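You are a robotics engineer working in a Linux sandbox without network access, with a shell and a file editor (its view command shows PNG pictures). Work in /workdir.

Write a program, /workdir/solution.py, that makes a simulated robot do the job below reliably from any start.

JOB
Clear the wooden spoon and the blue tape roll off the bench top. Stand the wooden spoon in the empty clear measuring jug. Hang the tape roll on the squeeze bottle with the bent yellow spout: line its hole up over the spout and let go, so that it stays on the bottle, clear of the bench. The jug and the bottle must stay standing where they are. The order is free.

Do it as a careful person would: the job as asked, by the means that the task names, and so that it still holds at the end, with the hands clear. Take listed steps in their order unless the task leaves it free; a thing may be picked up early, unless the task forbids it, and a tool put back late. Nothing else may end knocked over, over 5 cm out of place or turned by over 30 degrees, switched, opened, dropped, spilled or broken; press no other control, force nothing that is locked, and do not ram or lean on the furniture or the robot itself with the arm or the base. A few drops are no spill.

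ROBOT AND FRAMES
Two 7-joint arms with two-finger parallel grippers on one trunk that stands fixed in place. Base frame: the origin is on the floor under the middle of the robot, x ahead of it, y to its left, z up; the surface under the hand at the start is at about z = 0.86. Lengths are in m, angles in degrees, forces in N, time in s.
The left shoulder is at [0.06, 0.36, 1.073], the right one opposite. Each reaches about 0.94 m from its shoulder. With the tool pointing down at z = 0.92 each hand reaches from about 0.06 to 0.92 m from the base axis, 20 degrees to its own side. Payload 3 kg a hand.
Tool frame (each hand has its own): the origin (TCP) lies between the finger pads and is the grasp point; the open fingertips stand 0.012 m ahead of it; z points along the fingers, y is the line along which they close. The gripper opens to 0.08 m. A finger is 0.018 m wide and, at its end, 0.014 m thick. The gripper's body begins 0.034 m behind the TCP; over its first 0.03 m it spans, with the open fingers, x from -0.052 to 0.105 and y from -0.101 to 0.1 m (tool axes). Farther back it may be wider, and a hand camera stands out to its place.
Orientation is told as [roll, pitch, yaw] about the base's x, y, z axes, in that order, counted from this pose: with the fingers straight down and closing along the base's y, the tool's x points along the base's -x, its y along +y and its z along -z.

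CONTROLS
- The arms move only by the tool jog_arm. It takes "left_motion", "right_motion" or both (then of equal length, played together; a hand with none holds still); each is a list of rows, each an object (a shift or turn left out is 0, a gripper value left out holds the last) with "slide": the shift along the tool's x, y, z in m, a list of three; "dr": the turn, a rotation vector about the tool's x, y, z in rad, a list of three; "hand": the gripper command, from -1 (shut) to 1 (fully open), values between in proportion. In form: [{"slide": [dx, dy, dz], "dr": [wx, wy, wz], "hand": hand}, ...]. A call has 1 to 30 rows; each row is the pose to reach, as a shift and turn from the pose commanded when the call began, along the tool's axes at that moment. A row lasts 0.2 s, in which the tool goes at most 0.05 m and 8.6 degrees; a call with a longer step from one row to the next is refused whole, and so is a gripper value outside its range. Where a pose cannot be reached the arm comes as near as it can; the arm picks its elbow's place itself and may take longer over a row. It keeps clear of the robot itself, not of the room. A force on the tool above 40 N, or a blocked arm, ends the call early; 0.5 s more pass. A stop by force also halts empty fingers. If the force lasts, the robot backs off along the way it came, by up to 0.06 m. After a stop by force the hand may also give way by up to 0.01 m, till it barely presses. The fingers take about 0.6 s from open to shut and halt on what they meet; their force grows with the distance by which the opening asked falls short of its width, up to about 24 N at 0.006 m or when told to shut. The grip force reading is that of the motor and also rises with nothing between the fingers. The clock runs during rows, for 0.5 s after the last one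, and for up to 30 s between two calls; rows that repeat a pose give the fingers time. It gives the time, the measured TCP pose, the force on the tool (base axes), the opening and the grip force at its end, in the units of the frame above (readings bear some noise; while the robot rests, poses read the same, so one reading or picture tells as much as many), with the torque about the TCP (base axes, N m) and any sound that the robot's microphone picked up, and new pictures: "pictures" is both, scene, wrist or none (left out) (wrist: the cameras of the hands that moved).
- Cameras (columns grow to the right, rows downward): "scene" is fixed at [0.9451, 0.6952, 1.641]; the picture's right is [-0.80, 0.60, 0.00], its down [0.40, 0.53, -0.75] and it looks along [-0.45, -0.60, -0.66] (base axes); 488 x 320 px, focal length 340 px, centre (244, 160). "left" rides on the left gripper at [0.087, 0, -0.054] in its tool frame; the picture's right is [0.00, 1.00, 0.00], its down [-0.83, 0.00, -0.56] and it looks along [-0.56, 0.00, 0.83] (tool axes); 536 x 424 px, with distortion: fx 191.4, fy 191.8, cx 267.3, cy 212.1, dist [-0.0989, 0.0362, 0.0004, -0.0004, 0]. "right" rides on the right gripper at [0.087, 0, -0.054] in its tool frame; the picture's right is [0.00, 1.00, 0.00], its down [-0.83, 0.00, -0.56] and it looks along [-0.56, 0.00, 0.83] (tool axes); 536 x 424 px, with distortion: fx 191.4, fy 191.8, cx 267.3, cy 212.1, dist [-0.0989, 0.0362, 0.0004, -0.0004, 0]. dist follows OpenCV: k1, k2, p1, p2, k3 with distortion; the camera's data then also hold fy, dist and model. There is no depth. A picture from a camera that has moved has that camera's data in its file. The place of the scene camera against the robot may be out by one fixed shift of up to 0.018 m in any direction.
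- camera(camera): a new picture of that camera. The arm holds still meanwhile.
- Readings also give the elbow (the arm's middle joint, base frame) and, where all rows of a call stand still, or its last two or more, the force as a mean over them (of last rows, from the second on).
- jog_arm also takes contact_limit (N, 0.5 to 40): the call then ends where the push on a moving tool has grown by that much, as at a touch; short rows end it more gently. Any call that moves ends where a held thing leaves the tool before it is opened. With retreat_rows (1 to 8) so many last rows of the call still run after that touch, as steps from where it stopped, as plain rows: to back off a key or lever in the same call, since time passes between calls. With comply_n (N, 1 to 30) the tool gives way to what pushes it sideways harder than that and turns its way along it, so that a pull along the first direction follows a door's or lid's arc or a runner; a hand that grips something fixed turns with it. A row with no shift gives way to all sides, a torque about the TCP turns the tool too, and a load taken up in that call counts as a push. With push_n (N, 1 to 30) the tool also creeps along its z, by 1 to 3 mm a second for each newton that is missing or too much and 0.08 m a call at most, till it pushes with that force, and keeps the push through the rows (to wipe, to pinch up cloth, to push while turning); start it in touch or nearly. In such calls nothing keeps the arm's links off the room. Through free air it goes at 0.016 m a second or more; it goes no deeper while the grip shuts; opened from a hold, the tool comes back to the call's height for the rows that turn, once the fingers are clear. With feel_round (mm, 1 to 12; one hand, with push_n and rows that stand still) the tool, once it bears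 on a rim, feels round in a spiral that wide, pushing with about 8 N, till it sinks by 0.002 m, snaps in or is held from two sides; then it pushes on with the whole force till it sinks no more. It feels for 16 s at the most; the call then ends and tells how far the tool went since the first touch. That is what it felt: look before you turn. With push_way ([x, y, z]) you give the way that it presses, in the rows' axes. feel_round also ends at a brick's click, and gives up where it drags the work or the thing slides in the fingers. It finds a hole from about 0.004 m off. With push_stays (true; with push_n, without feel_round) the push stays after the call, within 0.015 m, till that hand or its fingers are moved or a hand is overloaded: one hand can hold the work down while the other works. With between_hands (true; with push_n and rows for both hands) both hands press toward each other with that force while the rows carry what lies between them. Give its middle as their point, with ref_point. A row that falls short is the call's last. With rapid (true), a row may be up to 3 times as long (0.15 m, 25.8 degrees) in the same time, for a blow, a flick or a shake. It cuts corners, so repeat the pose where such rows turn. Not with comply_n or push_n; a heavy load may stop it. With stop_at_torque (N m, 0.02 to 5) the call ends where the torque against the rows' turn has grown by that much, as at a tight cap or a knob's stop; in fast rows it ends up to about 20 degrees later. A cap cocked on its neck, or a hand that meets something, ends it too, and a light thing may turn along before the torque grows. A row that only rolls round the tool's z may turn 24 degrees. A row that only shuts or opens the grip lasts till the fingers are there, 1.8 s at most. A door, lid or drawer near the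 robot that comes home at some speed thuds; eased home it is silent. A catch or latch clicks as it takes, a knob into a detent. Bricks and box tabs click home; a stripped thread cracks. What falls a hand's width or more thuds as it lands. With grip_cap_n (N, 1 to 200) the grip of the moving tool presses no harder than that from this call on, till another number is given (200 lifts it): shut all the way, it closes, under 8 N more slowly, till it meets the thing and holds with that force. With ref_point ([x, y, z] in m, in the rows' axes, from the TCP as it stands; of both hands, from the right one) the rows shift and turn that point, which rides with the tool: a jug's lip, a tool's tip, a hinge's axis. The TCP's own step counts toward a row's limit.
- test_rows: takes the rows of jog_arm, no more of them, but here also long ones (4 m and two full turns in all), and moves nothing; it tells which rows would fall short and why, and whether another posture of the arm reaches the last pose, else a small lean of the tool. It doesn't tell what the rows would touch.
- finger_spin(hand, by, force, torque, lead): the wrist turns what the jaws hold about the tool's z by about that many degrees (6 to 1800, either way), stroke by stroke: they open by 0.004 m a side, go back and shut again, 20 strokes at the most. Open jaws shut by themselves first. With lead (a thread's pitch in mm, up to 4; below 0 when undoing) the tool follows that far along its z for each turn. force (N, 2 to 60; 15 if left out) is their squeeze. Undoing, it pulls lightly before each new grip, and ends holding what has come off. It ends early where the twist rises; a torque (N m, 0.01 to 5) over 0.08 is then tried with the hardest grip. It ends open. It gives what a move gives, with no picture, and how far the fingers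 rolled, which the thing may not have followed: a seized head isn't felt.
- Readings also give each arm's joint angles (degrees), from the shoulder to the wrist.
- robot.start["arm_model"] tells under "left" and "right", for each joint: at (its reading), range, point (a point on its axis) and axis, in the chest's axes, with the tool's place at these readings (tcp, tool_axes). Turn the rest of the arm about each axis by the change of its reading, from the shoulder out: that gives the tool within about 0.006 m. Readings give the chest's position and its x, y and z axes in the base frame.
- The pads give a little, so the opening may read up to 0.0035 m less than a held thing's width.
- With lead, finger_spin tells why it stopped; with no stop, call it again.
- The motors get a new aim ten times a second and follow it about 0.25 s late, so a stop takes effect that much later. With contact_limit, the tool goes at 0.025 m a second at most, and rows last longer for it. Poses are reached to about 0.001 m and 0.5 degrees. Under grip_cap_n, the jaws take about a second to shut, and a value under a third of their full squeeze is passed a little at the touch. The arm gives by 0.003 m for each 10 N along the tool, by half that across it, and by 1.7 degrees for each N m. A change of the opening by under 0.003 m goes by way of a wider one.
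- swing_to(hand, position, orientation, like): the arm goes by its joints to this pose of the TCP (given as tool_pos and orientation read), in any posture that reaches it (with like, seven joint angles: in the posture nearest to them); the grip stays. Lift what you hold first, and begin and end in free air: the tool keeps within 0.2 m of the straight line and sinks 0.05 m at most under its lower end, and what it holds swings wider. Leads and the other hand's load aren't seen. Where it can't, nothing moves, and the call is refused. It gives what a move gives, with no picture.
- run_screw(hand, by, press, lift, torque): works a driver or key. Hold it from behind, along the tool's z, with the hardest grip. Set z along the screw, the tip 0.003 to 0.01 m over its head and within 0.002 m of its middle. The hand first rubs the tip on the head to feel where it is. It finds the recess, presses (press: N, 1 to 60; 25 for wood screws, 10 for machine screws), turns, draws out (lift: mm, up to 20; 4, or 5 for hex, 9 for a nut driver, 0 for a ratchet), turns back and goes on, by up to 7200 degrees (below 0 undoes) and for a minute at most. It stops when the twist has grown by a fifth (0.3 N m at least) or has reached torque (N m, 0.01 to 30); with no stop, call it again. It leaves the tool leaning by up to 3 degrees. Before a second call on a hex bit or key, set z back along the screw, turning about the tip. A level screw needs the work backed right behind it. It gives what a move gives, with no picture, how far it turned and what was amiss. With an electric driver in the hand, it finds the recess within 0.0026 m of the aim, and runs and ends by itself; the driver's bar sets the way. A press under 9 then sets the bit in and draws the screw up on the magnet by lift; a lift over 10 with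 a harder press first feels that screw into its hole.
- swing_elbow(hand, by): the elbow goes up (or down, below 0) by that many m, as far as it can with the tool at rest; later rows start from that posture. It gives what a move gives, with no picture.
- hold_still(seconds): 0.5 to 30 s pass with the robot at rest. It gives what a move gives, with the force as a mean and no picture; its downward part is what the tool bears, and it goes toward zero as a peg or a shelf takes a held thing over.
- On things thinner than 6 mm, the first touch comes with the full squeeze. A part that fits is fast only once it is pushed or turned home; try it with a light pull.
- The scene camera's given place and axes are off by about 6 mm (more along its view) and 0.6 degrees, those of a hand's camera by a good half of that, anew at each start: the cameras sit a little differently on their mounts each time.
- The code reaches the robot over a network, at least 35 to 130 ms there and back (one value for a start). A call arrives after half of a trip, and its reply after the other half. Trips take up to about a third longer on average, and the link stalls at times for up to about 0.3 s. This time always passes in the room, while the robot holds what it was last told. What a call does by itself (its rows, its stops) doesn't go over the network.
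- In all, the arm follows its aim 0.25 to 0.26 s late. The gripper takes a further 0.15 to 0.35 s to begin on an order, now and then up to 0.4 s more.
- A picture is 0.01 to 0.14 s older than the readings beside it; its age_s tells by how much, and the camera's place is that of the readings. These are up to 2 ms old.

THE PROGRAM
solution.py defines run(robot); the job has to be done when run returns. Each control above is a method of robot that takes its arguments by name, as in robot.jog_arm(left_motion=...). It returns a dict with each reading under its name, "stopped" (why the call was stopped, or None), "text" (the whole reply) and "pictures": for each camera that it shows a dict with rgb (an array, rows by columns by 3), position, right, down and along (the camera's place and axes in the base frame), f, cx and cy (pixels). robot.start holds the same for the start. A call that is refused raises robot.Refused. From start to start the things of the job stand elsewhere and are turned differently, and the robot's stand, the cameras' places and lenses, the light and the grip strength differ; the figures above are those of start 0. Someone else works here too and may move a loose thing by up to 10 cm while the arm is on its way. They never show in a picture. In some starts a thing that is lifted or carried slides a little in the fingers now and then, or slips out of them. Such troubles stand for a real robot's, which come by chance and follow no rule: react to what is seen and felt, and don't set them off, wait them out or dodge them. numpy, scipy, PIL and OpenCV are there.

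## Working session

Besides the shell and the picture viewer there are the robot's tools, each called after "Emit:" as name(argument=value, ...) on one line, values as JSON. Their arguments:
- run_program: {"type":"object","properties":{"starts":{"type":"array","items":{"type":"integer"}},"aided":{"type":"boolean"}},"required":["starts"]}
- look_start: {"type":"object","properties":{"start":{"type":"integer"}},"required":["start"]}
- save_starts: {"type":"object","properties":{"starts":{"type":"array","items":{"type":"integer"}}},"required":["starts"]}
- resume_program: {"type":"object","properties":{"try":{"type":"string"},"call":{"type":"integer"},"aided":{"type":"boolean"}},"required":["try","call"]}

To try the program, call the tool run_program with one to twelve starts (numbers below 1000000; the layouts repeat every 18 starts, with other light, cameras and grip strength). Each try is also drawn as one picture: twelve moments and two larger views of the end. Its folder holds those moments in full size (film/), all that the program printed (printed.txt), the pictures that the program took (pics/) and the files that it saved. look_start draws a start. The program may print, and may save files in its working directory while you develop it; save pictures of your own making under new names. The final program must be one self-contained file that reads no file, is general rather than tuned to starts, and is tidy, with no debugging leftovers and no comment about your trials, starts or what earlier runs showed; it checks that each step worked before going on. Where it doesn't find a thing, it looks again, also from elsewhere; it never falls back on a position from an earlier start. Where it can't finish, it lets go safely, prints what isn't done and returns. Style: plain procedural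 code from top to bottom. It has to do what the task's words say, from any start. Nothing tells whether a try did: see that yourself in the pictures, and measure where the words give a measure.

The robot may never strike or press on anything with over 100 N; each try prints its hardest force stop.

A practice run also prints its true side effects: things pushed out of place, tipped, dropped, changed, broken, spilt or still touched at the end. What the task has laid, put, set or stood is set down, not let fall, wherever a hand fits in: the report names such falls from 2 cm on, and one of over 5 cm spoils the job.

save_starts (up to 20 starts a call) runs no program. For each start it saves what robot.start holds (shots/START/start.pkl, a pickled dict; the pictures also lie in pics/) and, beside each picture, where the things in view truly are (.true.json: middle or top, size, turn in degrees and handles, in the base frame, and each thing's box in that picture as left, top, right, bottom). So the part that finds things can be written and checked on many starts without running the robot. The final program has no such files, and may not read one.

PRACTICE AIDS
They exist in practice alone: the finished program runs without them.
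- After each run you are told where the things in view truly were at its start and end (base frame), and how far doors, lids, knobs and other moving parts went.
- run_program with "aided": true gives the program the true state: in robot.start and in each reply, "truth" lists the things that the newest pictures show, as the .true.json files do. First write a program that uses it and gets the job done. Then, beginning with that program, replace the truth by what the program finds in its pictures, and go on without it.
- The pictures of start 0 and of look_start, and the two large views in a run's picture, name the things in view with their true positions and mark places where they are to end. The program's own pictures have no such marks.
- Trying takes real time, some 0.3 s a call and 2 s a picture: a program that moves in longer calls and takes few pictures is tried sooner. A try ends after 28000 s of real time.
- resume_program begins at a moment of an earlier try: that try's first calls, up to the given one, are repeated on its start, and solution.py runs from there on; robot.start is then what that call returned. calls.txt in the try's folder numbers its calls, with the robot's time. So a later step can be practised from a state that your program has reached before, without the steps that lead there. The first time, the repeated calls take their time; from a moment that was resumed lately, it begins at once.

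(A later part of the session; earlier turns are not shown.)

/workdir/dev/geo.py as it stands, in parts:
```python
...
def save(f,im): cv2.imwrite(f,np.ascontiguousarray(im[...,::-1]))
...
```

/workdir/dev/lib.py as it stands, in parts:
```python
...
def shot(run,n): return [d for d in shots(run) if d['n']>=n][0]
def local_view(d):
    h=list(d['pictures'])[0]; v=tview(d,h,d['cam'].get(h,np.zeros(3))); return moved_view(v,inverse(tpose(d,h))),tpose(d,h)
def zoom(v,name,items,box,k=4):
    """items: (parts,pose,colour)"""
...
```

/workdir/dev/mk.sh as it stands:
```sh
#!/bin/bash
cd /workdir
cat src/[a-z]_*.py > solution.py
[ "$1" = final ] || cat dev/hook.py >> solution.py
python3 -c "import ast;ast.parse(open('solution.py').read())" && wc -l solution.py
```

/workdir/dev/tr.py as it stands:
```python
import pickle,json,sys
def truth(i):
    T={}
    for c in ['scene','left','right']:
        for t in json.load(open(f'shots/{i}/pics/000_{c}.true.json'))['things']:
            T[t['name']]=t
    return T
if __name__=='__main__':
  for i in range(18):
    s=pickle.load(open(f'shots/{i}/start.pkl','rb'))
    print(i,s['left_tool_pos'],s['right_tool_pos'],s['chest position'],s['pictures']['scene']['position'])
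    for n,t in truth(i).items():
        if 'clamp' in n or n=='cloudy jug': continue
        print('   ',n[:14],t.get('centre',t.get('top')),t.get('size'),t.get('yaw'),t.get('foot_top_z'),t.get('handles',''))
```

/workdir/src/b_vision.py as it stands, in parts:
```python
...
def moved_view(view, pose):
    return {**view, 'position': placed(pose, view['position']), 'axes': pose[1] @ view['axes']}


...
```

View /workdir/runs/024_start1019/film.png

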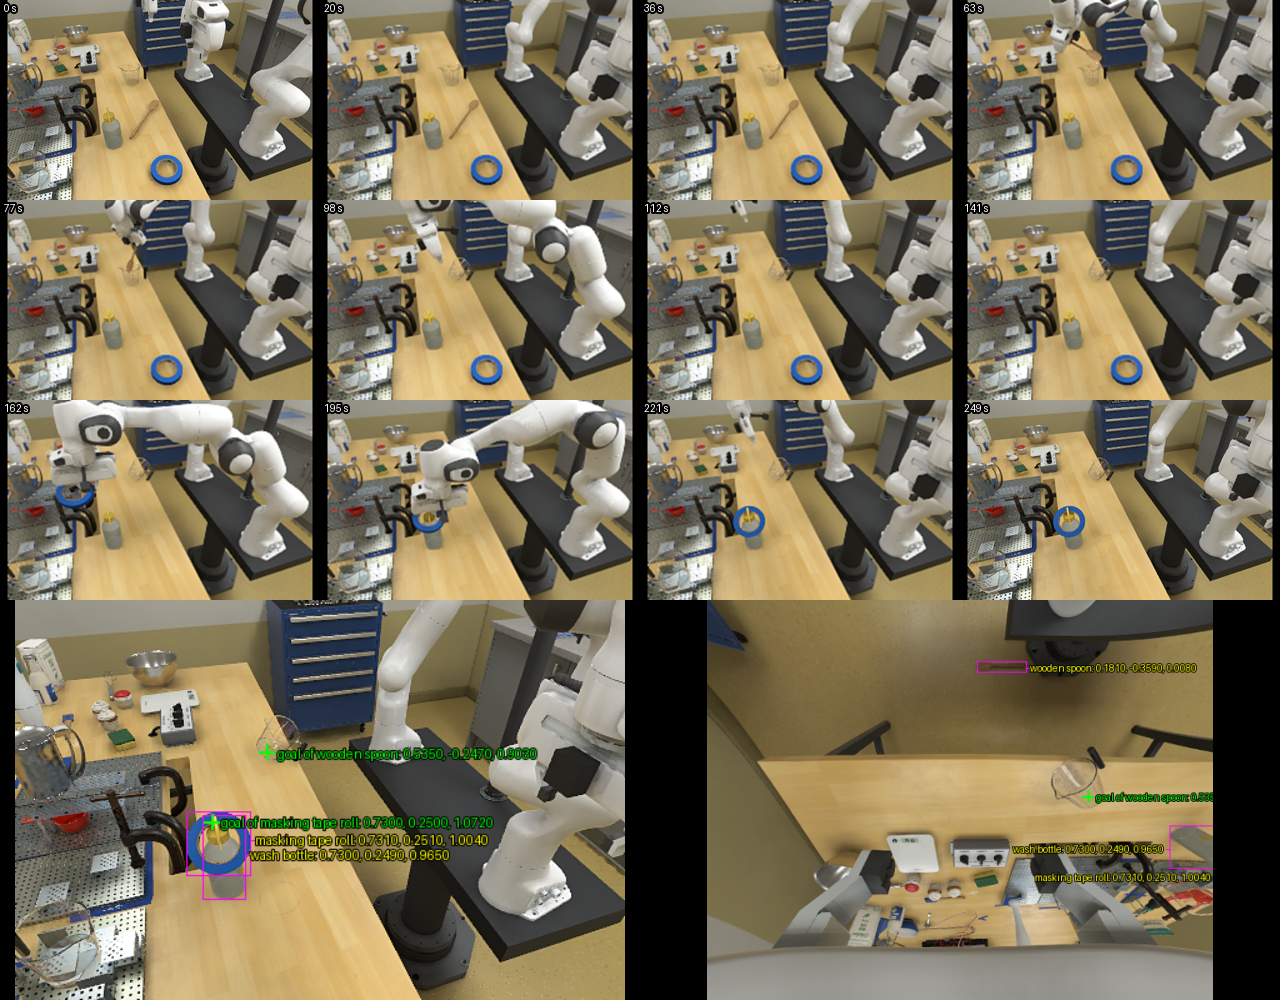

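```bash
cd /workdir; ls runs/024_start1019 runs/024_start1019/pics | head -80; sed -n 18,40p runs/024_start1019/calls.txt | cut -c1-250; cat runs/024_start1019/pics/$(ls runs/024_start1019/pics | grep json | sed -n 9p)
```

```text
runs/024_start1019:
calls.txt
film
film.png
pics
printed.txt
solution.py

runs/024_start1019/pics:
000_left.json
000_left.png
000_right.json
000_right.png
000_scene.json
000_scene.png
008_left.json
008_left.png
010_left.json
010_left.png
014_right.json
014_right.png
017_right.json
017_right.png
024_right.json
024_right.png
026_right.json
026_right.png
031_right.json
031_right.png
036_right.json
036_right.png
039_right.json
039_right.png
042_right.json
042_right.png
044_right.json
044_right.png
054_left.json
054_left.png
056_left.json
056_left.png
060_right.json
060_right.png
063_right.json
063_right.png
067_left.json
067_left.png
069_left.json
069_left.png
073_right.json
073_right.png
075_right.json
075_right.png
081_left.json
081_left.png
084_left.json
084_left.png
088_left.json
088_left.png
091_left.json
091_left.png
093_left.json
093_left.png
097_left.json
097_left.png
099_left.json
099_left.png
103_left.json
103_left.png
105_left.json
105_left.png
115_left.json
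115_left.png
117_left.json
117_left.png
121_right.json
121_right.png
123_right.json
123_right.png
127_left.json
18 45.5 s camera
19 49.6 s jog_arm
20 49.7 s camera
21 52.9 s jog_arm
22 54.5 s jog_arm
23 57.3 s jog_arm
24 57.4 s camera
25 63.0 s jog_arm
26 68.4 s jog_arm
27 68.5 s camera
28 71.5 s jog_arm
29 72.8 s swing_to
30 72.9 s camera
31 77.2 s jog_arm
32 77.3 s camera
33 80.8 s jog_arm
34 80.9 s camera
35 85.2 s jog_arm
36 87.2 s jog_arm
37 88.2 s jog_arm
38 91.6 s jog_arm
39 93.2 s jog_arm
40 97.7 s jog_arm
{"position": [0.6398, 0.2151, 0.9454], "right": [0.7507, -0.6607, -0.0006], "down": [-0.4878, -0.5549, 0.6739], "along": [-0.4456, -0.5056, -0.7388], "f": 191.4, "cx": 267.3, "cy": 212.1, "fy": 191.8, "dist": [-0.0989, 0.0362, 0.0004, -0.0004, 0], "model": "radial", "age_s": 0.111}
```

```bash
cd /workdir; cat > dev/t28.py <<'E'
import sys,glob,numpy as np
from PIL import Image,ImageDraw
ims=[]
for n in sys.argv[2:]:
    f=glob.glob(f'runs/{sys.argv[1]}/pics/{int(n):03d}_*.png')[0]
    im=Image.open(f).convert('RGB'); ImageDraw.Draw(im).text((4,4),f.split('/')[-1],fill=(255,0,0)); ims.append(np.array(im))
while len(ims)%3: ims.append(0*ims[0])
Image.fromarray(np.vstack([np.hstack(ims[i:i+3]) for i in range(0,len(ims),3)])).save('pics/t28.png')
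E
python3 dev/t28.py 024_start1019 31 36 39 42 44 60
```

```text
(no output)
```

View /workdir/pics/t28.png

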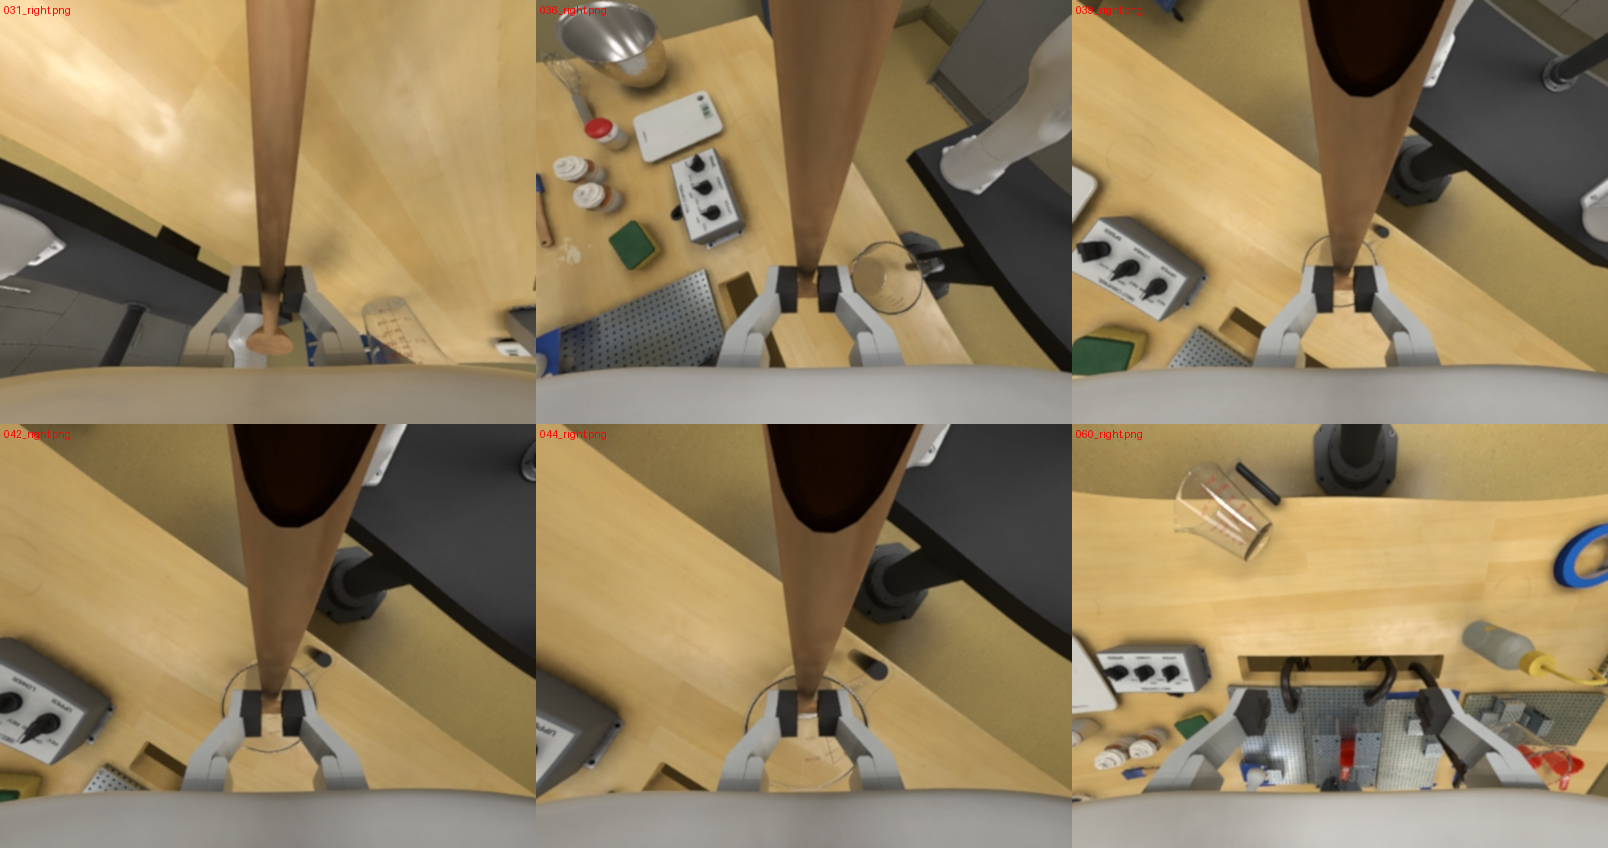

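View /workdir/runs/024_start1013/film.png

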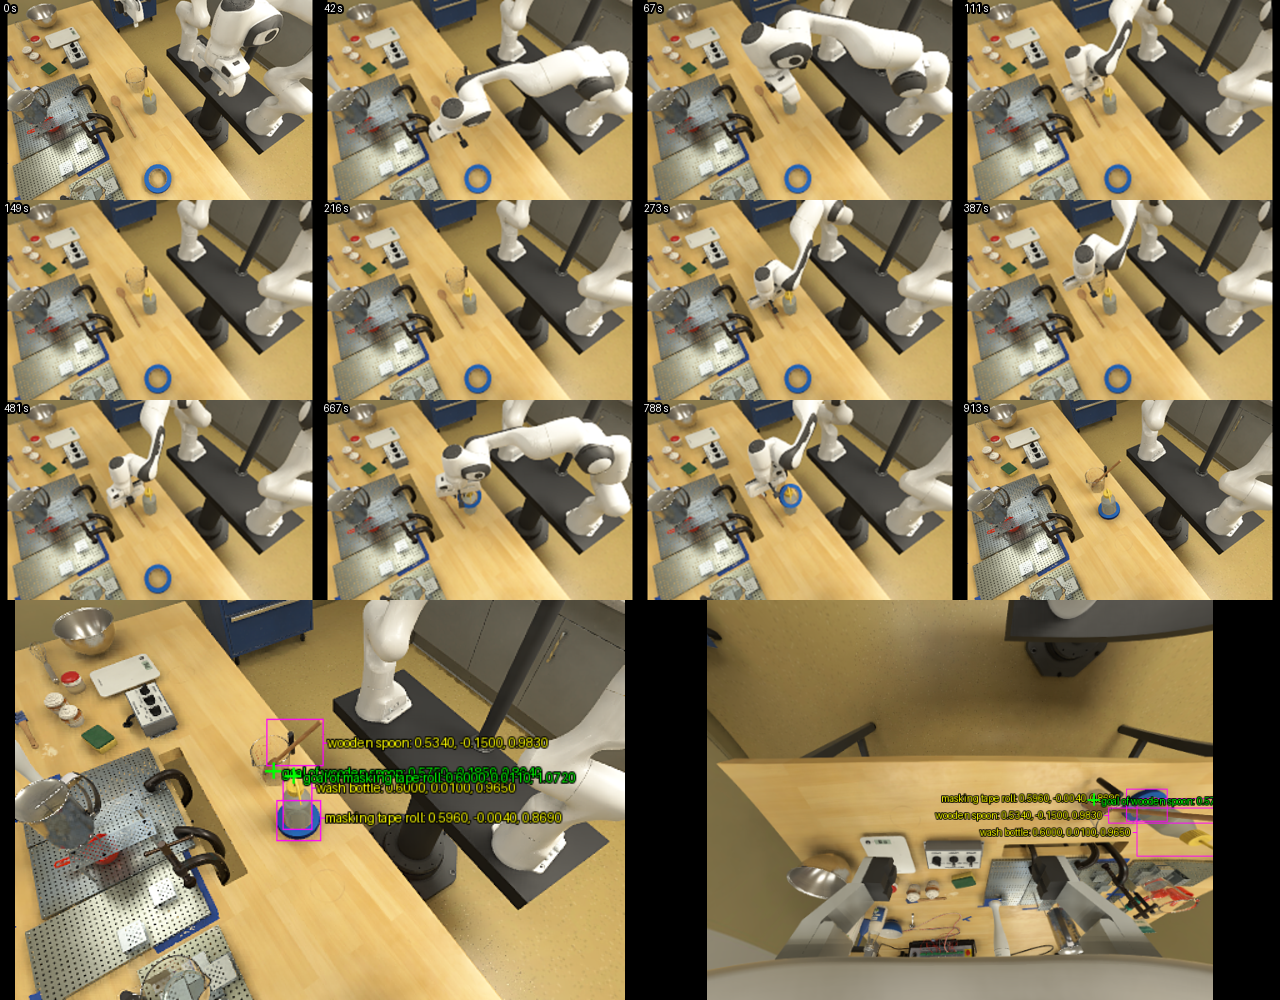

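View /workdir/runs/024_start1017/film.png

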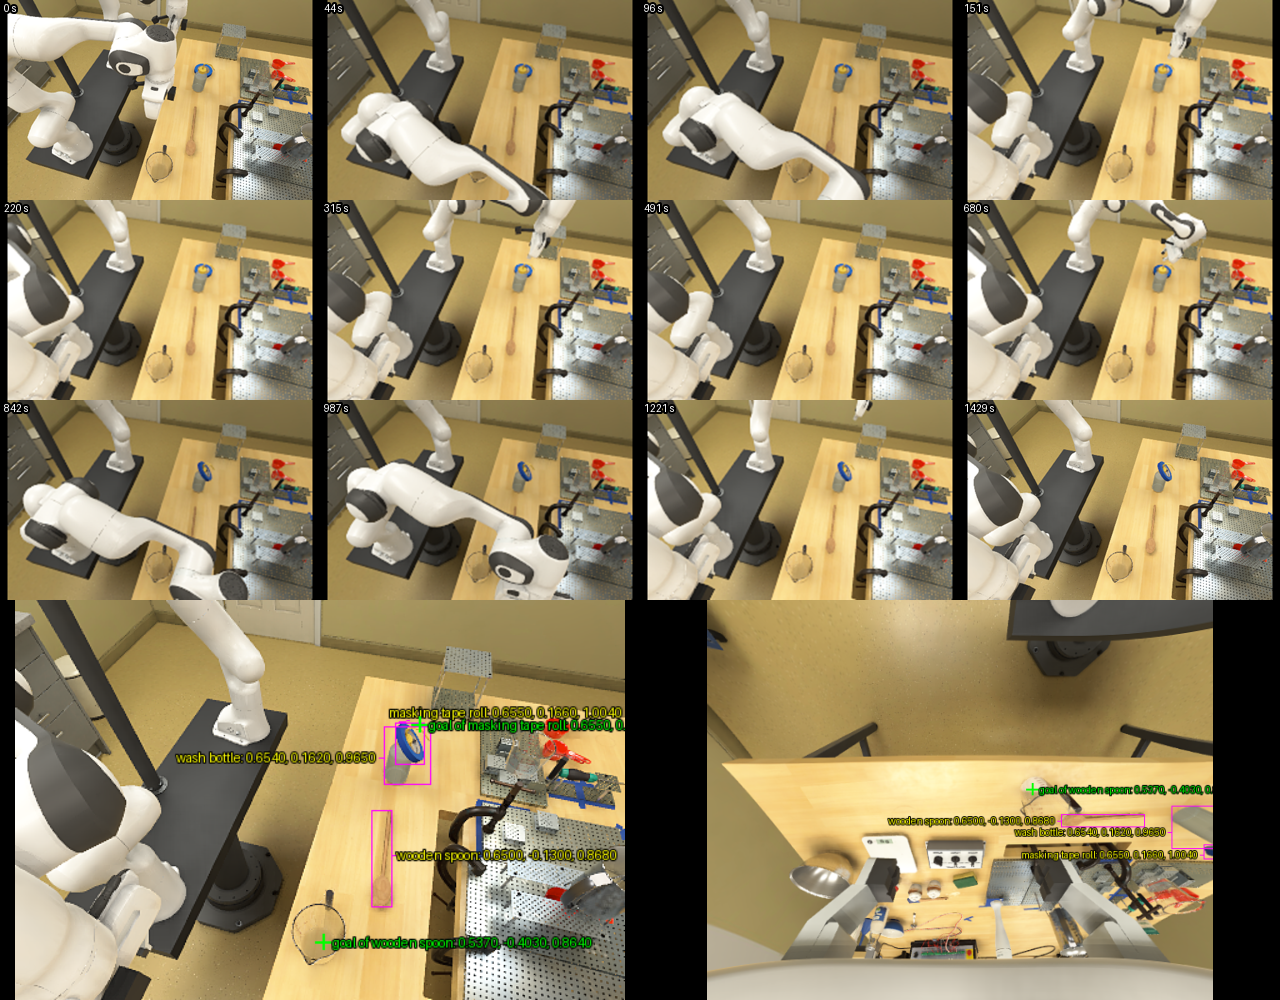

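```bash
cd /workdir; bash dev/mk.sh
```

```text
1285 solution.py
```

Emit:
run_program(starts=[1013,1017,1019], aided=true)

```text
start 1013: the program ran to its end; ended at 305 s after 125 calls; force stops 0; side effects: none; picture: runs/025_start1013/film.png
truly, at the start (base frame, m): wooden spoon middle [0.732, -0.047, 0.868], turned -91.0 degrees; cloudy jug top [0.575, -0.185, 0.864], turned 20.0 degrees; masking tape roll middle [0.743, 0.331, 0.869], turned -23.0 degrees; wash bottle middle [0.592, 0.005, 0.965], turned -108.0 degrees; cloudy measuring jug middle [0.563, -0.19, 0.915], turned 20.0 degrees
truly, at the end (base frame, m): wooden spoon middle [0.613, -0.22, 0.983], turned 141.0 degrees; masking tape roll middle [0.592, 0.007, 1.004], turned -74.0 degrees; wash bottle middle [0.592, 0.005, 0.965], turned -108.0 degrees
truly, parts that move: upright clamp handle slides from 0 (shut) to -43 (open) mm: 0 at the start, 0 to 0 on the way, 0 at the end; upright clamp screw turns from 0 (shut) to 3700 (open) degrees: 7.3 at the start, 7.3 to 7.3 on the way, 7.3 at the end; upright clamp pad slides from -58 (shut) to 42 (open) mm: 0.1 at the start, 0.1 to 0.1 on the way, 0.1 at the end; dispenser trigger turns from 0 (shut) to 8 (open) degrees: -0 at the start, -0 to -0 on the way, -0 at the end; upper belt switch turns from -50 (shut) to 50 (open) degrees: 0 at the start, 0 to 0 on the way, 0 at the end; lower belt switch turns from -50 (shut) to 50 (open) degrees: 0 at the start, 0 to 0 on the way, 0 at the end; belt speed switch turns from -45 (shut) to 45 (open) degrees: -45 at the start, -45 to -45 on the way, -45 at the end; middle clamp screw turns from 0 (shut) to 3700 (open) degrees: 7.3 at the start, 7.3 to 7.3 on the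 way, 7.3 at the end
Setback: the spoon cannot be brought home in this grip @30
Done: the spoon is at the jug. @125
Done: the tape is at the bottle. @125

start 1017: the program ran to its end; ended at 701 s after 280 calls; force stops 0; side effects: none; picture: runs/025_start1017/film.png
truly, at the start (base frame, m): wooden spoon middle [0.653, -0.141, 0.868], turned -87.0 degrees; cloudy jug top [0.537, -0.403, 0.864], turned -92.0 degrees; masking tape roll middle [0.654, 0.317, 0.869], turned 62.0 degrees; wash bottle middle [0.654, 0.162, 0.965], turned 180.0 degrees; cloudy measuring jug middle [0.537, -0.39, 0.915], turned -92.0 degrees
truly, at the end (base frame, m): wooden spoon middle [0.508, -0.357, 0.983], turned -60.0 degrees; cloudy jug top [0.537, -0.403, 0.864], turned -92.0 degrees; masking tape roll middle [0.654, 0.162, 1.004], turned 72.0 degrees; wash bottle middle [0.654, 0.162, 0.965], turned 180.0 degrees
truly, parts that move: upright clamp handle slides from 0 (shut) to -43 (open) mm: 0 at the start, 0 to 0 on the way, 0 at the end; upright clamp screw turns from 0 (shut) to 3700 (open) degrees: 7.3 at the start, 7.3 to 7.3 on the way, 7.3 at the end; upright clamp pad slides from -58 (shut) to 42 (open) mm: 0.1 at the start, 0.1 to 0.1 on the way, 0.1 at the end; dispenser trigger turns from 0 (shut) to 8 (open) degrees: -0 at the start, -0 to -0 on the way, -0 at the end; upper belt switch turns from -50 (shut) to 50 (open) degrees: 0 at the start, 0 to 0 on the way, 0 at the end; lower belt switch turns from -50 (shut) to 50 (open) degrees: 0 at the start, -0.2 to 0 on the way, -0.2 at the end; belt speed switch turns from -45 (shut) to 45 (open) degrees: -45 at the start, -45 to -45 on the way, -45 at the end; kitchen scale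 tare button slides from 0 (shut) to 2 (open) mm: -0 at the start, -0 to -0 on the way, -0 at the end
Setback: the right hand ended 0.041 m and 1 degrees short of its aim @20
Setback: the right hand ended 0.043 m and 0 degrees short of its aim @28
Setback: the right hand ended 0.019 m and 0 degrees short of its aim @36
Setback: the right hand ended 0.026 m and 0 degrees short of its aim @42
Setback: the spoon has been moved @50
Setback: the spoon is not where it was @68
Setback: the spoon is not where it was @85
Setback: the spoon is not where it was @104
Setback: the spoon has been moved @122
Setback: the spoon is not in the fingers @151
Setback: the spoon has been moved @204
Setback: the tape is not in the fingers @227
Done: the spoon is at the jug. @280
Done: the tape is at the bottle. @280

start 1019: the program ran to its end; ended at 444 s after 180 calls; force stops 0; side effects: none; picture: runs/025_start1019/film.png
truly, at the start (base frame, m): wooden spoon middle [0.563, 0.124, 0.868], turned -131.0 degrees; cloudy jug top [0.559, -0.233, 0.864], turned -14.0 degrees; masking tape roll middle [0.557, 0.434, 0.869], turned -18.0 degrees; wash bottle middle [0.73, 0.249, 0.965], turned -90.0 degrees; cloudy measuring jug middle [0.546, -0.23, 0.915], turned -14.0 degrees
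truly, at the end (base frame, m): wooden spoon middle [0.589, -0.279, 0.983], turned 123.0 degrees; masking tape roll middle [0.729, 0.251, 1.004], turned 56.0 degrees; wash bottle middle [0.73, 0.249, 0.965], turned -90.0 degrees
truly, parts that move: upright clamp handle slides from 0 (shut) to -43 (open) mm: 0 at the start, 0 to 0 on the way, 0 at the end; upright clamp screw turns from 0 (shut) to 3700 (open) degrees: 7.3 at the start, 7.3 to 7.3 on the way, 7.3 at the end; upright clamp pad slides from -58 (shut) to 42 (open) mm: 0.1 at the start, 0.1 to 0.1 on the way, 0.1 at the end; dispenser trigger turns from 0 (shut) to 8 (open) degrees: -0 at the start, -0 to -0 on the way, -0 at the end; upper belt switch turns from -50 (shut) to 50 (open) degrees: 0 at the start, 0 to 0 on the way, 0 at the end; lower belt switch turns from -50 (shut) to 50 (open) degrees: 0 at the start, 0 to 0 on the way, 0 at the end; belt speed switch turns from -45 (shut) to 45 (open) degrees: -45 at the start, -45 to -45 on the way, -45 at the end; middle clamp screw turns from 0 (shut) to 3700 (open) degrees: 7.3 at the start, 7.3 to 7.3 on the way, 7.3 at the end
Setback: the spoon has been moved @20
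Setback: the spoon is not in the fingers @45
Setback: the tape is not in the fingers @104
Setback: the tape is not in the fingers @127
Done: the spoon is at the jug. @180
Done: the tape is at the bottle. @180
```

```bash
cd /workdir; head -50 runs/025_start1017/log.txt | cut -c1-130 | grep -v "locate \(jug\|bottle\|tape\)"; cat > dev/t29.py <<'E'
exec(open('dev/lib.py').read())
run=sys.argv[1]; ims=[]
for n in map(int,sys.argv[2:]):
    d=shot(run,n); v,T=local_view(d); v=moved_view(v,T)
    ims.append(np.vstack([zoom(v,'rgb',[],(0,536,0,424),1),zoom(v,'spoon',[],(0,536,0,424),1)]))
save('pics/t23.png',np.hstack(ims)) 
E
python3 dev/t29.py 025_start1017 5 10 18
```

```text
  locate spoon [ 0.745 -0.676  0.866] 0.35
plan spoon right style 8 path 0 [-25.  44.   1.  68.   5.  70.  63.] t 30.3
  refit 19 spoon s0.25 [2.5 3.3] -0.4 err [  95 -532    0]
  refit 19 spoon s0.25 [ 7.4 -3.4] 2.4 err [  95 -531    0]
  refit 19 spoon s0.17 [-2.7  2.2] 2.2 err [ 259 -529    0]
  locate spoon [ 0.748 -0.672  0.866] 0.25
STOP 20 52.3 stopped in row 7 (right hand): the force on the tool changed by as much as was asked; the commanded pose now lies on 
>> Setback: the right hand ended 0.041 m and 1 degrees short of its aim
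plan spoon right style 8 path 0 [-25.  44.   1.  68.   5.  71.  64.] t 56.1
  refit 27 spoon s0.27 [-2.9 -0.7] -0.3 err [  92 -532    0]
  refit 27 spoon s0.27 [8.2 6.2] 2.2 err [  92 -528    0]
  refit 27 spoon s0.22 [-3.6  2.8] 1.2 err [ 188 -660    0]
  locate spoon [ 0.745 -0.669  0.866] 0.27
STOP 28 73.9 stopped in row 7 (right hand): the force on the tool changed by as much as was asked; the commanded pose now lies on 
>> Setback: the right hand ended 0.043 m and 0 degrees short of its aim
plan spoon right style 6 path 0 [-19.  39.  -3.  77.  -7.  61.  72.] t 77.7
  refit 35 spoon s0.25 [ -0.1 -16.9] 0.3 err [  92 -549    0]
  refit 35 spoon s0.26 [  4.8 -14. ] 2.3 err [  92 -554    0]
  refit 35 spoon s0.11 [-3.9  6.9] -2.4 err [ 272 -591    0]
  locate spoon [ 0.745 -0.695  0.866] 0.26
STOP 36 96.2 stopped in row 13 (right hand): the force on the tool changed by as much as was asked; the commanded pose now lies on
>> Setback: the right hand ended 0.019 m and 0 degrees short of its aim
plan spoon right style 2 path 0 [-24.  42.   1.  71.   5.  69.  65.] t 100.0
  refit 41 spoon s0.25 [0.4 8.5] -0.2 err [  92 -541    0]
  refit 41 spoon s0.26 [8.3 8.1] 2.0 err [  92 -528    0]
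  refit 41 spoon s0.12 [-16.1   5.2] -3.9 err [ 263 -531    0]
  locate spoon [ 0.745 -0.669  0.866] 0.26
STOP 42 113.5 stopped in row 11 (right hand): the force on the tool changed by as much as was asked; the commanded pose now lies o
>> Setback: the right hand ended 0.026 m and 0 degrees short of its aim
plan spoon right style 8 path 0 [-25.  45.   1.  67.   5.  71.  63.] t 117.1
  swing 49 1.1s [-1. -0.  1.  0. -0. -0.  0.] [-0.4 -0.3 -0.4]
  refit 50 spoon s0.28 [-0.2 -0.3] 0.2 err [  92 -541    0]
  refit 50 spoon s0.26 [7.7 7.2] 2.3 err [  92 -530    0]
  refit 50 spoon s0.37 [4.7 6.2] 1.8 err [  92 -465    0]
  locate spoon [ 0.745 -0.606  0.866] 0.37
>> Setback: the spoon has been moved
  locate spoon [ 0.656 -0.141  0.866] 0.37
plan spoon right style 0 path 0 [ 48.  28. -25.  98.   5.  60. 110.] t 165.3
  swing 67 1.4s [-1. -0.  1. -0. -1.  0.  0.] [0.2 0.5 0.2]
  refit 68 spoon s0.22 [ 1.4 -6.4] -0.3 err [ 4 -7  0]
  refit 68 spoon s0.16 [ 0.4 -3.4] -0.9 err [ 1 24  0]
  refit 68 spoon s0.22 [ 0.5 -1.5] -0.1 err [ 4 -7  0]
  locate spoon [ 0.657 -0.148  0.866] 0.22
>> Setback: the spoon is not where it was
```

View /workdir/pics/t23.png

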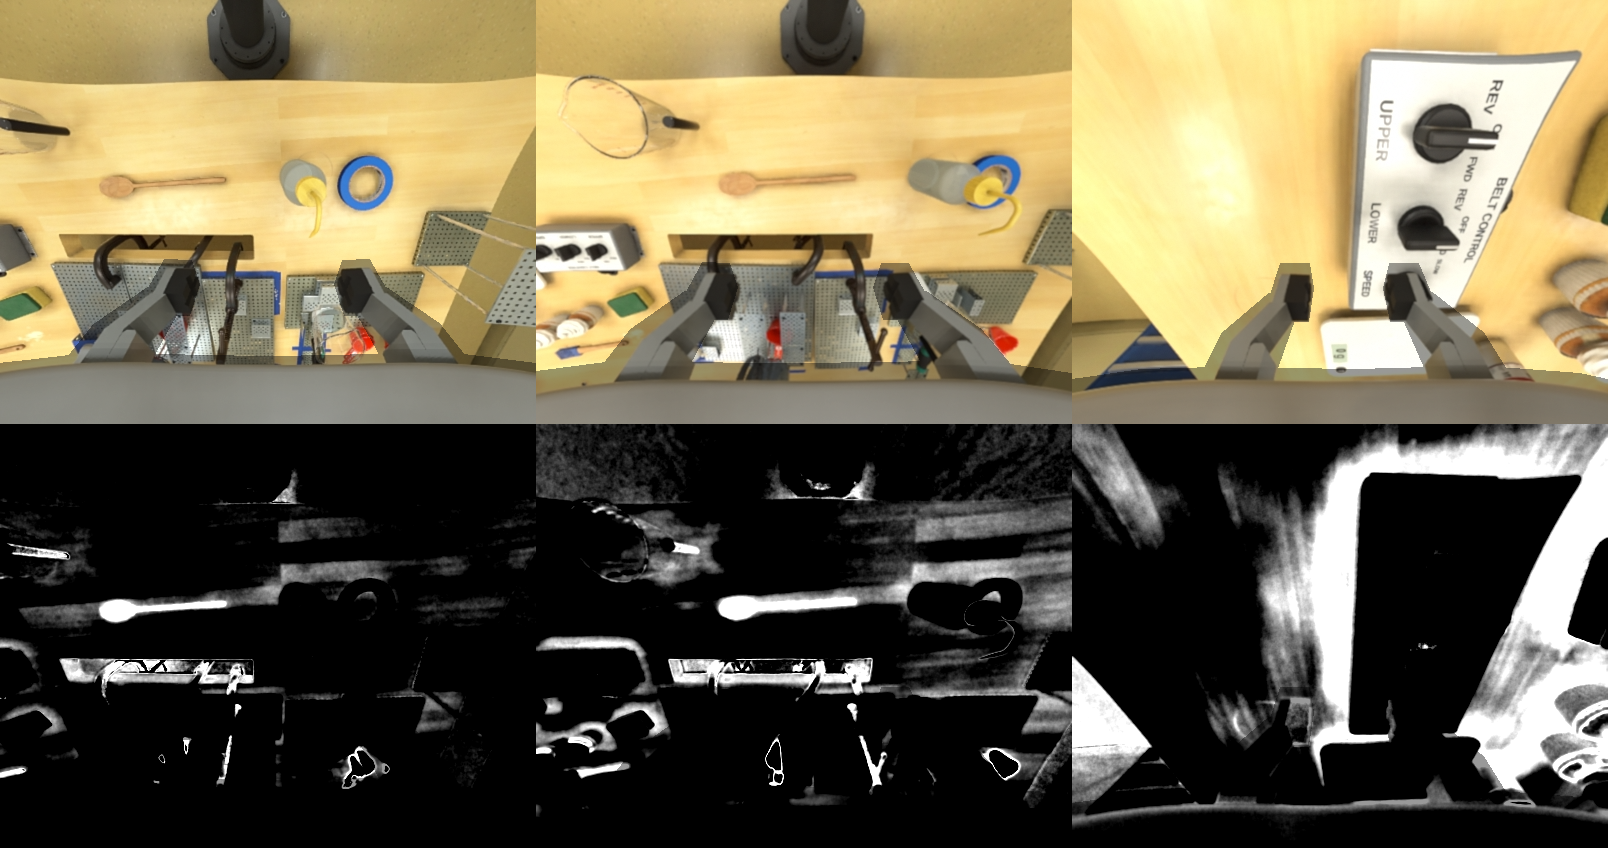

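Emit:
save_starts(starts=[2000,2001,2002,2003,2004,2005,2006,2007,2008,2009,2010,2011,2012,2013,2014,2015,2016,2017,2018,1017])

```text
shots/2000: start.pkl, pics/000_scene.true.json, pics/000_right.true.json, pics/000_left.true.json
shots/2001: start.pkl, pics/000_scene.true.json, pics/000_right.true.json, pics/000_left.true.json
shots/2002: start.pkl, pics/000_scene.true.json, pics/000_right.true.json, pics/000_left.true.json
shots/2003: start.pkl, pics/000_scene.true.json, pics/000_right.true.json, pics/000_left.true.json
shots/2004: start.pkl, pics/000_scene.true.json, pics/000_right.true.json, pics/000_left.true.json
shots/2005: start.pkl, pics/000_scene.true.json, pics/000_right.true.json, pics/000_left.true.json
shots/2006: start.pkl, pics/000_scene.true.json, pics/000_right.true.json, pics/000_left.true.json
shots/2007: start.pkl, pics/000_scene.true.json, pics/000_right.true.json, pics/000_left.true.json
shots/2008: start.pkl, pics/000_scene.true.json, pics/000_right.true.json, pics/000_left.true.json
shots/2009: start.pkl, pics/000_scene.true.json, pics/000_right.true.json, pics/000_left.true.json
shots/2010: start.pkl, pics/000_scene.true.json, pics/000_right.true.json, pics/000_left.true.json
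shots/2011: start.pkl, pics/000_scene.true.json, pics/000_right.true.json, pics/000_left.true.json
shots/2012: start.pkl, pics/000_scene.true.json, pics/000_right.true.json, pics/000_left.true.json
shots/2013: start.pkl, pics/000_scene.true.json, pics/000_right.true.json, pics/000_left.true.json
shots/2014: start.pkl, pics/000_scene.true.json, pics/000_right.true.json, pics/000_left.true.json
shots/2015: start.pkl, pics/000_scene.true.json, pics/000_right.true.json, pics/000_left.true.json
shots/2016: start.pkl, pics/000_scene.true.json, pics/000_right.true.json, pics/000_left.true.json
shots/2017: start.pkl, pics/000_scene.true.json, pics/000_right.true.json, pics/000_left.true.json
shots/2018: start.pkl, pics/000_scene.true.json, pics/000_right.true.json, pics/000_left.true.json
shots/1017: start.pkl, pics/000_scene.true.json, pics/000_right.true.json, pics/000_left.true.json
```

Emit:
save_starts(starts=[2019,2020,2021,2022,2023,2024,2025,2026,2027,2028,2029,2030,2031,2032,2033,2034,2035,2036,2037,2038])

```text
shots/2019: start.pkl, pics/000_scene.true.json, pics/000_right.true.json, pics/000_left.true.json
shots/2020: start.pkl, pics/000_scene.true.json, pics/000_right.true.json, pics/000_left.true.json
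shots/2021: start.pkl, pics/000_scene.true.json, pics/000_right.true.json, pics/000_left.true.json
shots/2022: start.pkl, pics/000_scene.true.json, pics/000_right.true.json, pics/000_left.true.json
shots/2023: start.pkl, pics/000_scene.true.json, pics/000_right.true.json, pics/000_left.true.json
shots/2024: start.pkl, pics/000_scene.true.json, pics/000_right.true.json, pics/000_left.true.json
shots/2025: start.pkl, pics/000_scene.true.json, pics/000_right.true.json, pics/000_left.true.json
shots/2026: start.pkl, pics/000_scene.true.json, pics/000_right.true.json, pics/000_left.true.json
shots/2027: start.pkl, pics/000_scene.true.json, pics/000_right.true.json, pics/000_left.true.json
shots/2028: start.pkl, pics/000_scene.true.json, pics/000_right.true.json, pics/000_left.true.json
shots/2029: start.pkl, pics/000_scene.true.json, pics/000_right.true.json, pics/000_left.true.json
shots/2030: start.pkl, pics/000_scene.true.json, pics/000_right.true.json, pics/000_left.true.json
shots/2031: start.pkl, pics/000_scene.true.json, pics/000_right.true.json, pics/000_left.true.json
shots/2032: start.pkl, pics/000_scene.true.json, pics/000_right.true.json, pics/000_left.true.json
shots/2033: start.pkl, pics/000_scene.true.json, pics/000_right.true.json, pics/000_left.true.json
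shots/2034: start.pkl, pics/000_scene.true.json, pics/000_right.true.json, pics/000_left.true.json
shots/2035: start.pkl, pics/000_scene.true.json, pics/000_right.true.json, pics/000_left.true.json
shots/2036: start.pkl, pics/000_scene.true.json, pics/000_right.true.json, pics/000_left.true.json
shots/2037: start.pkl, pics/000_scene.true.json, pics/000_right.true.json, pics/000_left.true.json
shots/2038: start.pkl, pics/000_scene.true.json, pics/000_right.true.json, pics/000_left.true.json
```

Emit:
save_starts(starts=[2039,2040,2041,2042,2043,2044,2045,2046,2047,2048,2049,2050,2051,2052,2053,2054,2055,2056,2057,2058])

```text
shots/2039: start.pkl, pics/000_scene.true.json, pics/000_right.true.json, pics/000_left.true.json
shots/2040: start.pkl, pics/000_scene.true.json, pics/000_right.true.json, pics/000_left.true.json
shots/2041: start.pkl, pics/000_scene.true.json, pics/000_right.true.json, pics/000_left.true.json
shots/2042: start.pkl, pics/000_scene.true.json, pics/000_right.true.json, pics/000_left.true.json
shots/2043: start.pkl, pics/000_scene.true.json, pics/000_right.true.json, pics/000_left.true.json
shots/2044: start.pkl, pics/000_scene.true.json, pics/000_right.true.json, pics/000_left.true.json
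shots/2045: start.pkl, pics/000_scene.true.json, pics/000_right.true.json, pics/000_left.true.json
shots/2046: start.pkl, pics/000_scene.true.json, pics/000_right.true.json, pics/000_left.true.json
shots/2047: start.pkl, pics/000_scene.true.json, pics/000_right.true.json, pics/000_left.true.json
shots/2048: start.pkl, pics/000_scene.true.json, pics/000_right.true.json, pics/000_left.true.json
shots/2049: start.pkl, pics/000_scene.true.json, pics/000_right.true.json, pics/000_left.true.json
shots/2050: start.pkl, pics/000_scene.true.json, pics/000_right.true.json, pics/000_left.true.json
shots/2051: start.pkl, pics/000_scene.true.json, pics/000_right.true.json, pics/000_left.true.json
shots/2052: start.pkl, pics/000_scene.true.json, pics/000_right.true.json, pics/000_left.true.json
shots/2053: start.pkl, pics/000_scene.true.json, pics/000_right.true.json, pics/000_left.true.json
shots/2054: start.pkl, pics/000_scene.true.json, pics/000_right.true.json, pics/000_left.true.json
shots/2055: start.pkl, pics/000_scene.true.json, pics/000_right.true.json, pics/000_left.true.json
shots/2056: start.pkl, pics/000_scene.true.json, pics/000_right.true.json, pics/000_left.true.json
shots/2057: start.pkl, pics/000_scene.true.json, pics/000_right.true.json, pics/000_left.true.json
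shots/2058: start.pkl, pics/000_scene.true.json, pics/000_right.true.json, pics/000_left.true.json
```

Emit:
save_starts(starts=[2059,2060,2061,2062,2063,2064,2065,2066,2067,2068,2069,2070,2071,2072,2073,2074,2075,2076,2077,2078])

```text
shots/2059: start.pkl, pics/000_scene.true.json, pics/000_right.true.json, pics/000_left.true.json
shots/2060: start.pkl, pics/000_scene.true.json, pics/000_right.true.json, pics/000_left.true.json
shots/2061: start.pkl, pics/000_scene.true.json, pics/000_right.true.json, pics/000_left.true.json
shots/2062: start.pkl, pics/000_scene.true.json, pics/000_right.true.json, pics/000_left.true.json
shots/2063: start.pkl, pics/000_scene.true.json, pics/000_right.true.json, pics/000_left.true.json
shots/2064: start.pkl, pics/000_scene.true.json, pics/000_right.true.json, pics/000_left.true.json
shots/2065: start.pkl, pics/000_scene.true.json, pics/000_right.true.json, pics/000_left.true.json
shots/2066: start.pkl, pics/000_scene.true.json, pics/000_right.true.json, pics/000_left.true.json
shots/2067: start.pkl, pics/000_scene.true.json, pics/000_right.true.json, pics/000_left.true.json
shots/2068: start.pkl, pics/000_scene.true.json, pics/000_right.true.json, pics/000_left.true.json
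shots/2069: start.pkl, pics/000_scene.true.json, pics/000_right.true.json, pics/000_left.true.json
shots/2070: start.pkl, pics/000_scene.true.json, pics/000_right.true.json, pics/000_left.true.json
shots/2071: start.pkl, pics/000_scene.true.json, pics/000_right.true.json, pics/000_left.true.json
shots/2072: start.pkl, pics/000_scene.true.json, pics/000_right.true.json, pics/000_left.true.json
shots/2073: start.pkl, pics/000_scene.true.json, pics/000_right.true.json, pics/000_left.true.json
shots/2074: start.pkl, pics/000_scene.true.json, pics/000_right.true.json, pics/000_left.true.json
shots/2075: start.pkl, pics/000_scene.true.json, pics/000_right.true.json, pics/000_left.true.json
shots/2076: start.pkl, pics/000_scene.true.json, pics/000_right.true.json, pics/000_left.true.json
shots/2077: start.pkl, pics/000_scene.true.json, pics/000_right.true.json, pics/000_left.true.json
shots/2078: start.pkl, pics/000_scene.true.json, pics/000_right.true.json, pics/000_left.true.json
```

Emit:
save_starts(starts=[2079,2080,2081,2082,2083,2084,2085,2086,2087,2088,2089,2090,2091,2092,2093,2094,2095,2096,2097,2098])

```text
shots/2079: start.pkl, pics/000_scene.true.json, pics/000_right.true.json, pics/000_left.true.json
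shots/2080: start.pkl, pics/000_scene.true.json, pics/000_right.true.json, pics/000_left.true.json
shots/2081: start.pkl, pics/000_scene.true.json, pics/000_right.true.json, pics/000_left.true.json
shots/2082: start.pkl, pics/000_scene.true.json, pics/000_right.true.json, pics/000_left.true.json
shots/2083: start.pkl, pics/000_scene.true.json, pics/000_right.true.json, pics/000_left.true.json
shots/2084: start.pkl, pics/000_scene.true.json, pics/000_right.true.json, pics/000_left.true.json
shots/2085: start.pkl, pics/000_scene.true.json, pics/000_right.true.json, pics/000_left.true.json
shots/2086: start.pkl, pics/000_scene.true.json, pics/000_right.true.json, pics/000_left.true.json
shots/2087: start.pkl, pics/000_scene.true.json, pics/000_right.true.json, pics/000_left.true.json
shots/2088: start.pkl, pics/000_scene.true.json, pics/000_right.true.json, pics/000_left.true.json
shots/2089: start.pkl, pics/000_scene.true.json, pics/000_right.true.json, pics/000_left.true.json
shots/2090: start.pkl, pics/000_scene.true.json, pics/000_right.true.json, pics/000_left.true.json
shots/2091: start.pkl, pics/000_scene.true.json, pics/000_right.true.json, pics/000_left.true.json
shots/2092: start.pkl, pics/000_scene.true.json, pics/000_right.true.json, pics/000_left.true.json
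shots/2093: start.pkl, pics/000_scene.true.json, pics/000_right.true.json, pics/000_left.true.json
shots/2094: start.pkl, pics/000_scene.true.json, pics/000_right.true.json, pics/000_left.true.json
shots/2095: start.pkl, pics/000_scene.true.json, pics/000_right.true.json, pics/000_left.true.json
shots/2096: start.pkl, pics/000_scene.true.json, pics/000_right.true.json, pics/000_left.true.json
shots/2097: start.pkl, pics/000_scene.true.json, pics/000_right.true.json, pics/000_left.true.json
shots/2098: start.pkl, pics/000_scene.true.json, pics/000_right.true.json, pics/000_left.true.json
```

Emit:
save_starts(starts=[2099,2100,2101,2102,2103,2104,2105,2106,2107,2108,2109,2110,2111,2112,2113,2114,2115,2116,2117,2118])

```text
shots/2099: start.pkl, pics/000_scene.true.json, pics/000_right.true.json, pics/000_left.true.json
shots/2100: start.pkl, pics/000_scene.true.json, pics/000_right.true.json, pics/000_left.true.json
shots/2101: start.pkl, pics/000_scene.true.json, pics/000_right.true.json, pics/000_left.true.json
shots/2102: start.pkl, pics/000_scene.true.json, pics/000_right.true.json, pics/000_left.true.json
shots/2103: start.pkl, pics/000_scene.true.json, pics/000_right.true.json, pics/000_left.true.json
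shots/2104: start.pkl, pics/000_scene.true.json, pics/000_right.true.json, pics/000_left.true.json
shots/2105: start.pkl, pics/000_scene.true.json, pics/000_right.true.json, pics/000_left.true.json
shots/2106: start.pkl, pics/000_scene.true.json, pics/000_right.true.json, pics/000_left.true.json
shots/2107: start.pkl, pics/000_scene.true.json, pics/000_right.true.json, pics/000_left.true.json
shots/2108: start.pkl, pics/000_scene.true.json, pics/000_right.true.json, pics/000_left.true.json
shots/2109: start.pkl, pics/000_scene.true.json, pics/000_right.true.json, pics/000_left.true.json
shots/2110: start.pkl, pics/000_scene.true.json, pics/000_right.true.json, pics/000_left.true.json
shots/2111: start.pkl, pics/000_scene.true.json, pics/000_right.true.json, pics/000_left.true.json
shots/2112: start.pkl, pics/000_scene.true.json, pics/000_right.true.json, pics/000_left.true.json
shots/2113: start.pkl, pics/000_scene.true.json, pics/000_right.true.json, pics/000_left.true.json
shots/2114: start.pkl, pics/000_scene.true.json, pics/000_right.true.json, pics/000_left.true.json
shots/2115: start.pkl, pics/000_scene.true.json, pics/000_right.true.json, pics/000_left.true.json
shots/2116: start.pkl, pics/000_scene.true.json, pics/000_right.true.json, pics/000_left.true.json
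shots/2117: start.pkl, pics/000_scene.true.json, pics/000_right.true.json, pics/000_left.true.json
shots/2118: start.pkl, pics/000_scene.true.json, pics/000_right.true.json, pics/000_left.true.json
```

Emit:
save_starts(starts=[2119,2120,2121,2122,2123,2124,2125,2126,2127,2128,2129,2130,2131,2132,2133,2134,2135,2136,2137,2138])

```text
shots/2119: start.pkl, pics/000_scene.true.json, pics/000_right.true.json, pics/000_left.true.json
shots/2120: start.pkl, pics/000_scene.true.json, pics/000_right.true.json, pics/000_left.true.json
shots/2121: start.pkl, pics/000_scene.true.json, pics/000_right.true.json, pics/000_left.true.json
shots/2122: start.pkl, pics/000_scene.true.json, pics/000_right.true.json, pics/000_left.true.json
shots/2123: start.pkl, pics/000_scene.true.json, pics/000_right.true.json, pics/000_left.true.json
shots/2124: start.pkl, pics/000_scene.true.json, pics/000_right.true.json, pics/000_left.true.json
shots/2125: start.pkl, pics/000_scene.true.json, pics/000_right.true.json, pics/000_left.true.json
shots/2126: start.pkl, pics/000_scene.true.json, pics/000_right.true.json, pics/000_left.true.json
shots/2127: start.pkl, pics/000_scene.true.json, pics/000_right.true.json, pics/000_left.true.json
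shots/2128: start.pkl, pics/000_scene.true.json, pics/000_right.true.json, pics/000_left.true.json
shots/2129: start.pkl, pics/000_scene.true.json, pics/000_right.true.json, pics/000_left.true.json
shots/2130: start.pkl, pics/000_scene.true.json, pics/000_right.true.json, pics/000_left.true.json
shots/2131: start.pkl, pics/000_scene.true.json, pics/000_right.true.json, pics/000_left.true.json
shots/2132: start.pkl, pics/000_scene.true.json, pics/000_right.true.json, pics/000_left.true.json
shots/2133: start.pkl, pics/000_scene.true.json, pics/000_right.true.json, pics/000_left.true.json
shots/2134: start.pkl, pics/000_scene.true.json, pics/000_right.true.json, pics/000_left.true.json
shots/2135: start.pkl, pics/000_scene.true.json, pics/000_right.true.json, pics/000_left.true.json
shots/2136: start.pkl, pics/000_scene.true.json, pics/000_right.true.json, pics/000_left.true.json
shots/2137: start.pkl, pics/000_scene.true.json, pics/000_right.true.json, pics/000_left.true.json
shots/2138: start.pkl, pics/000_scene.true.json, pics/000_right.true.json, pics/000_left.true.json
```

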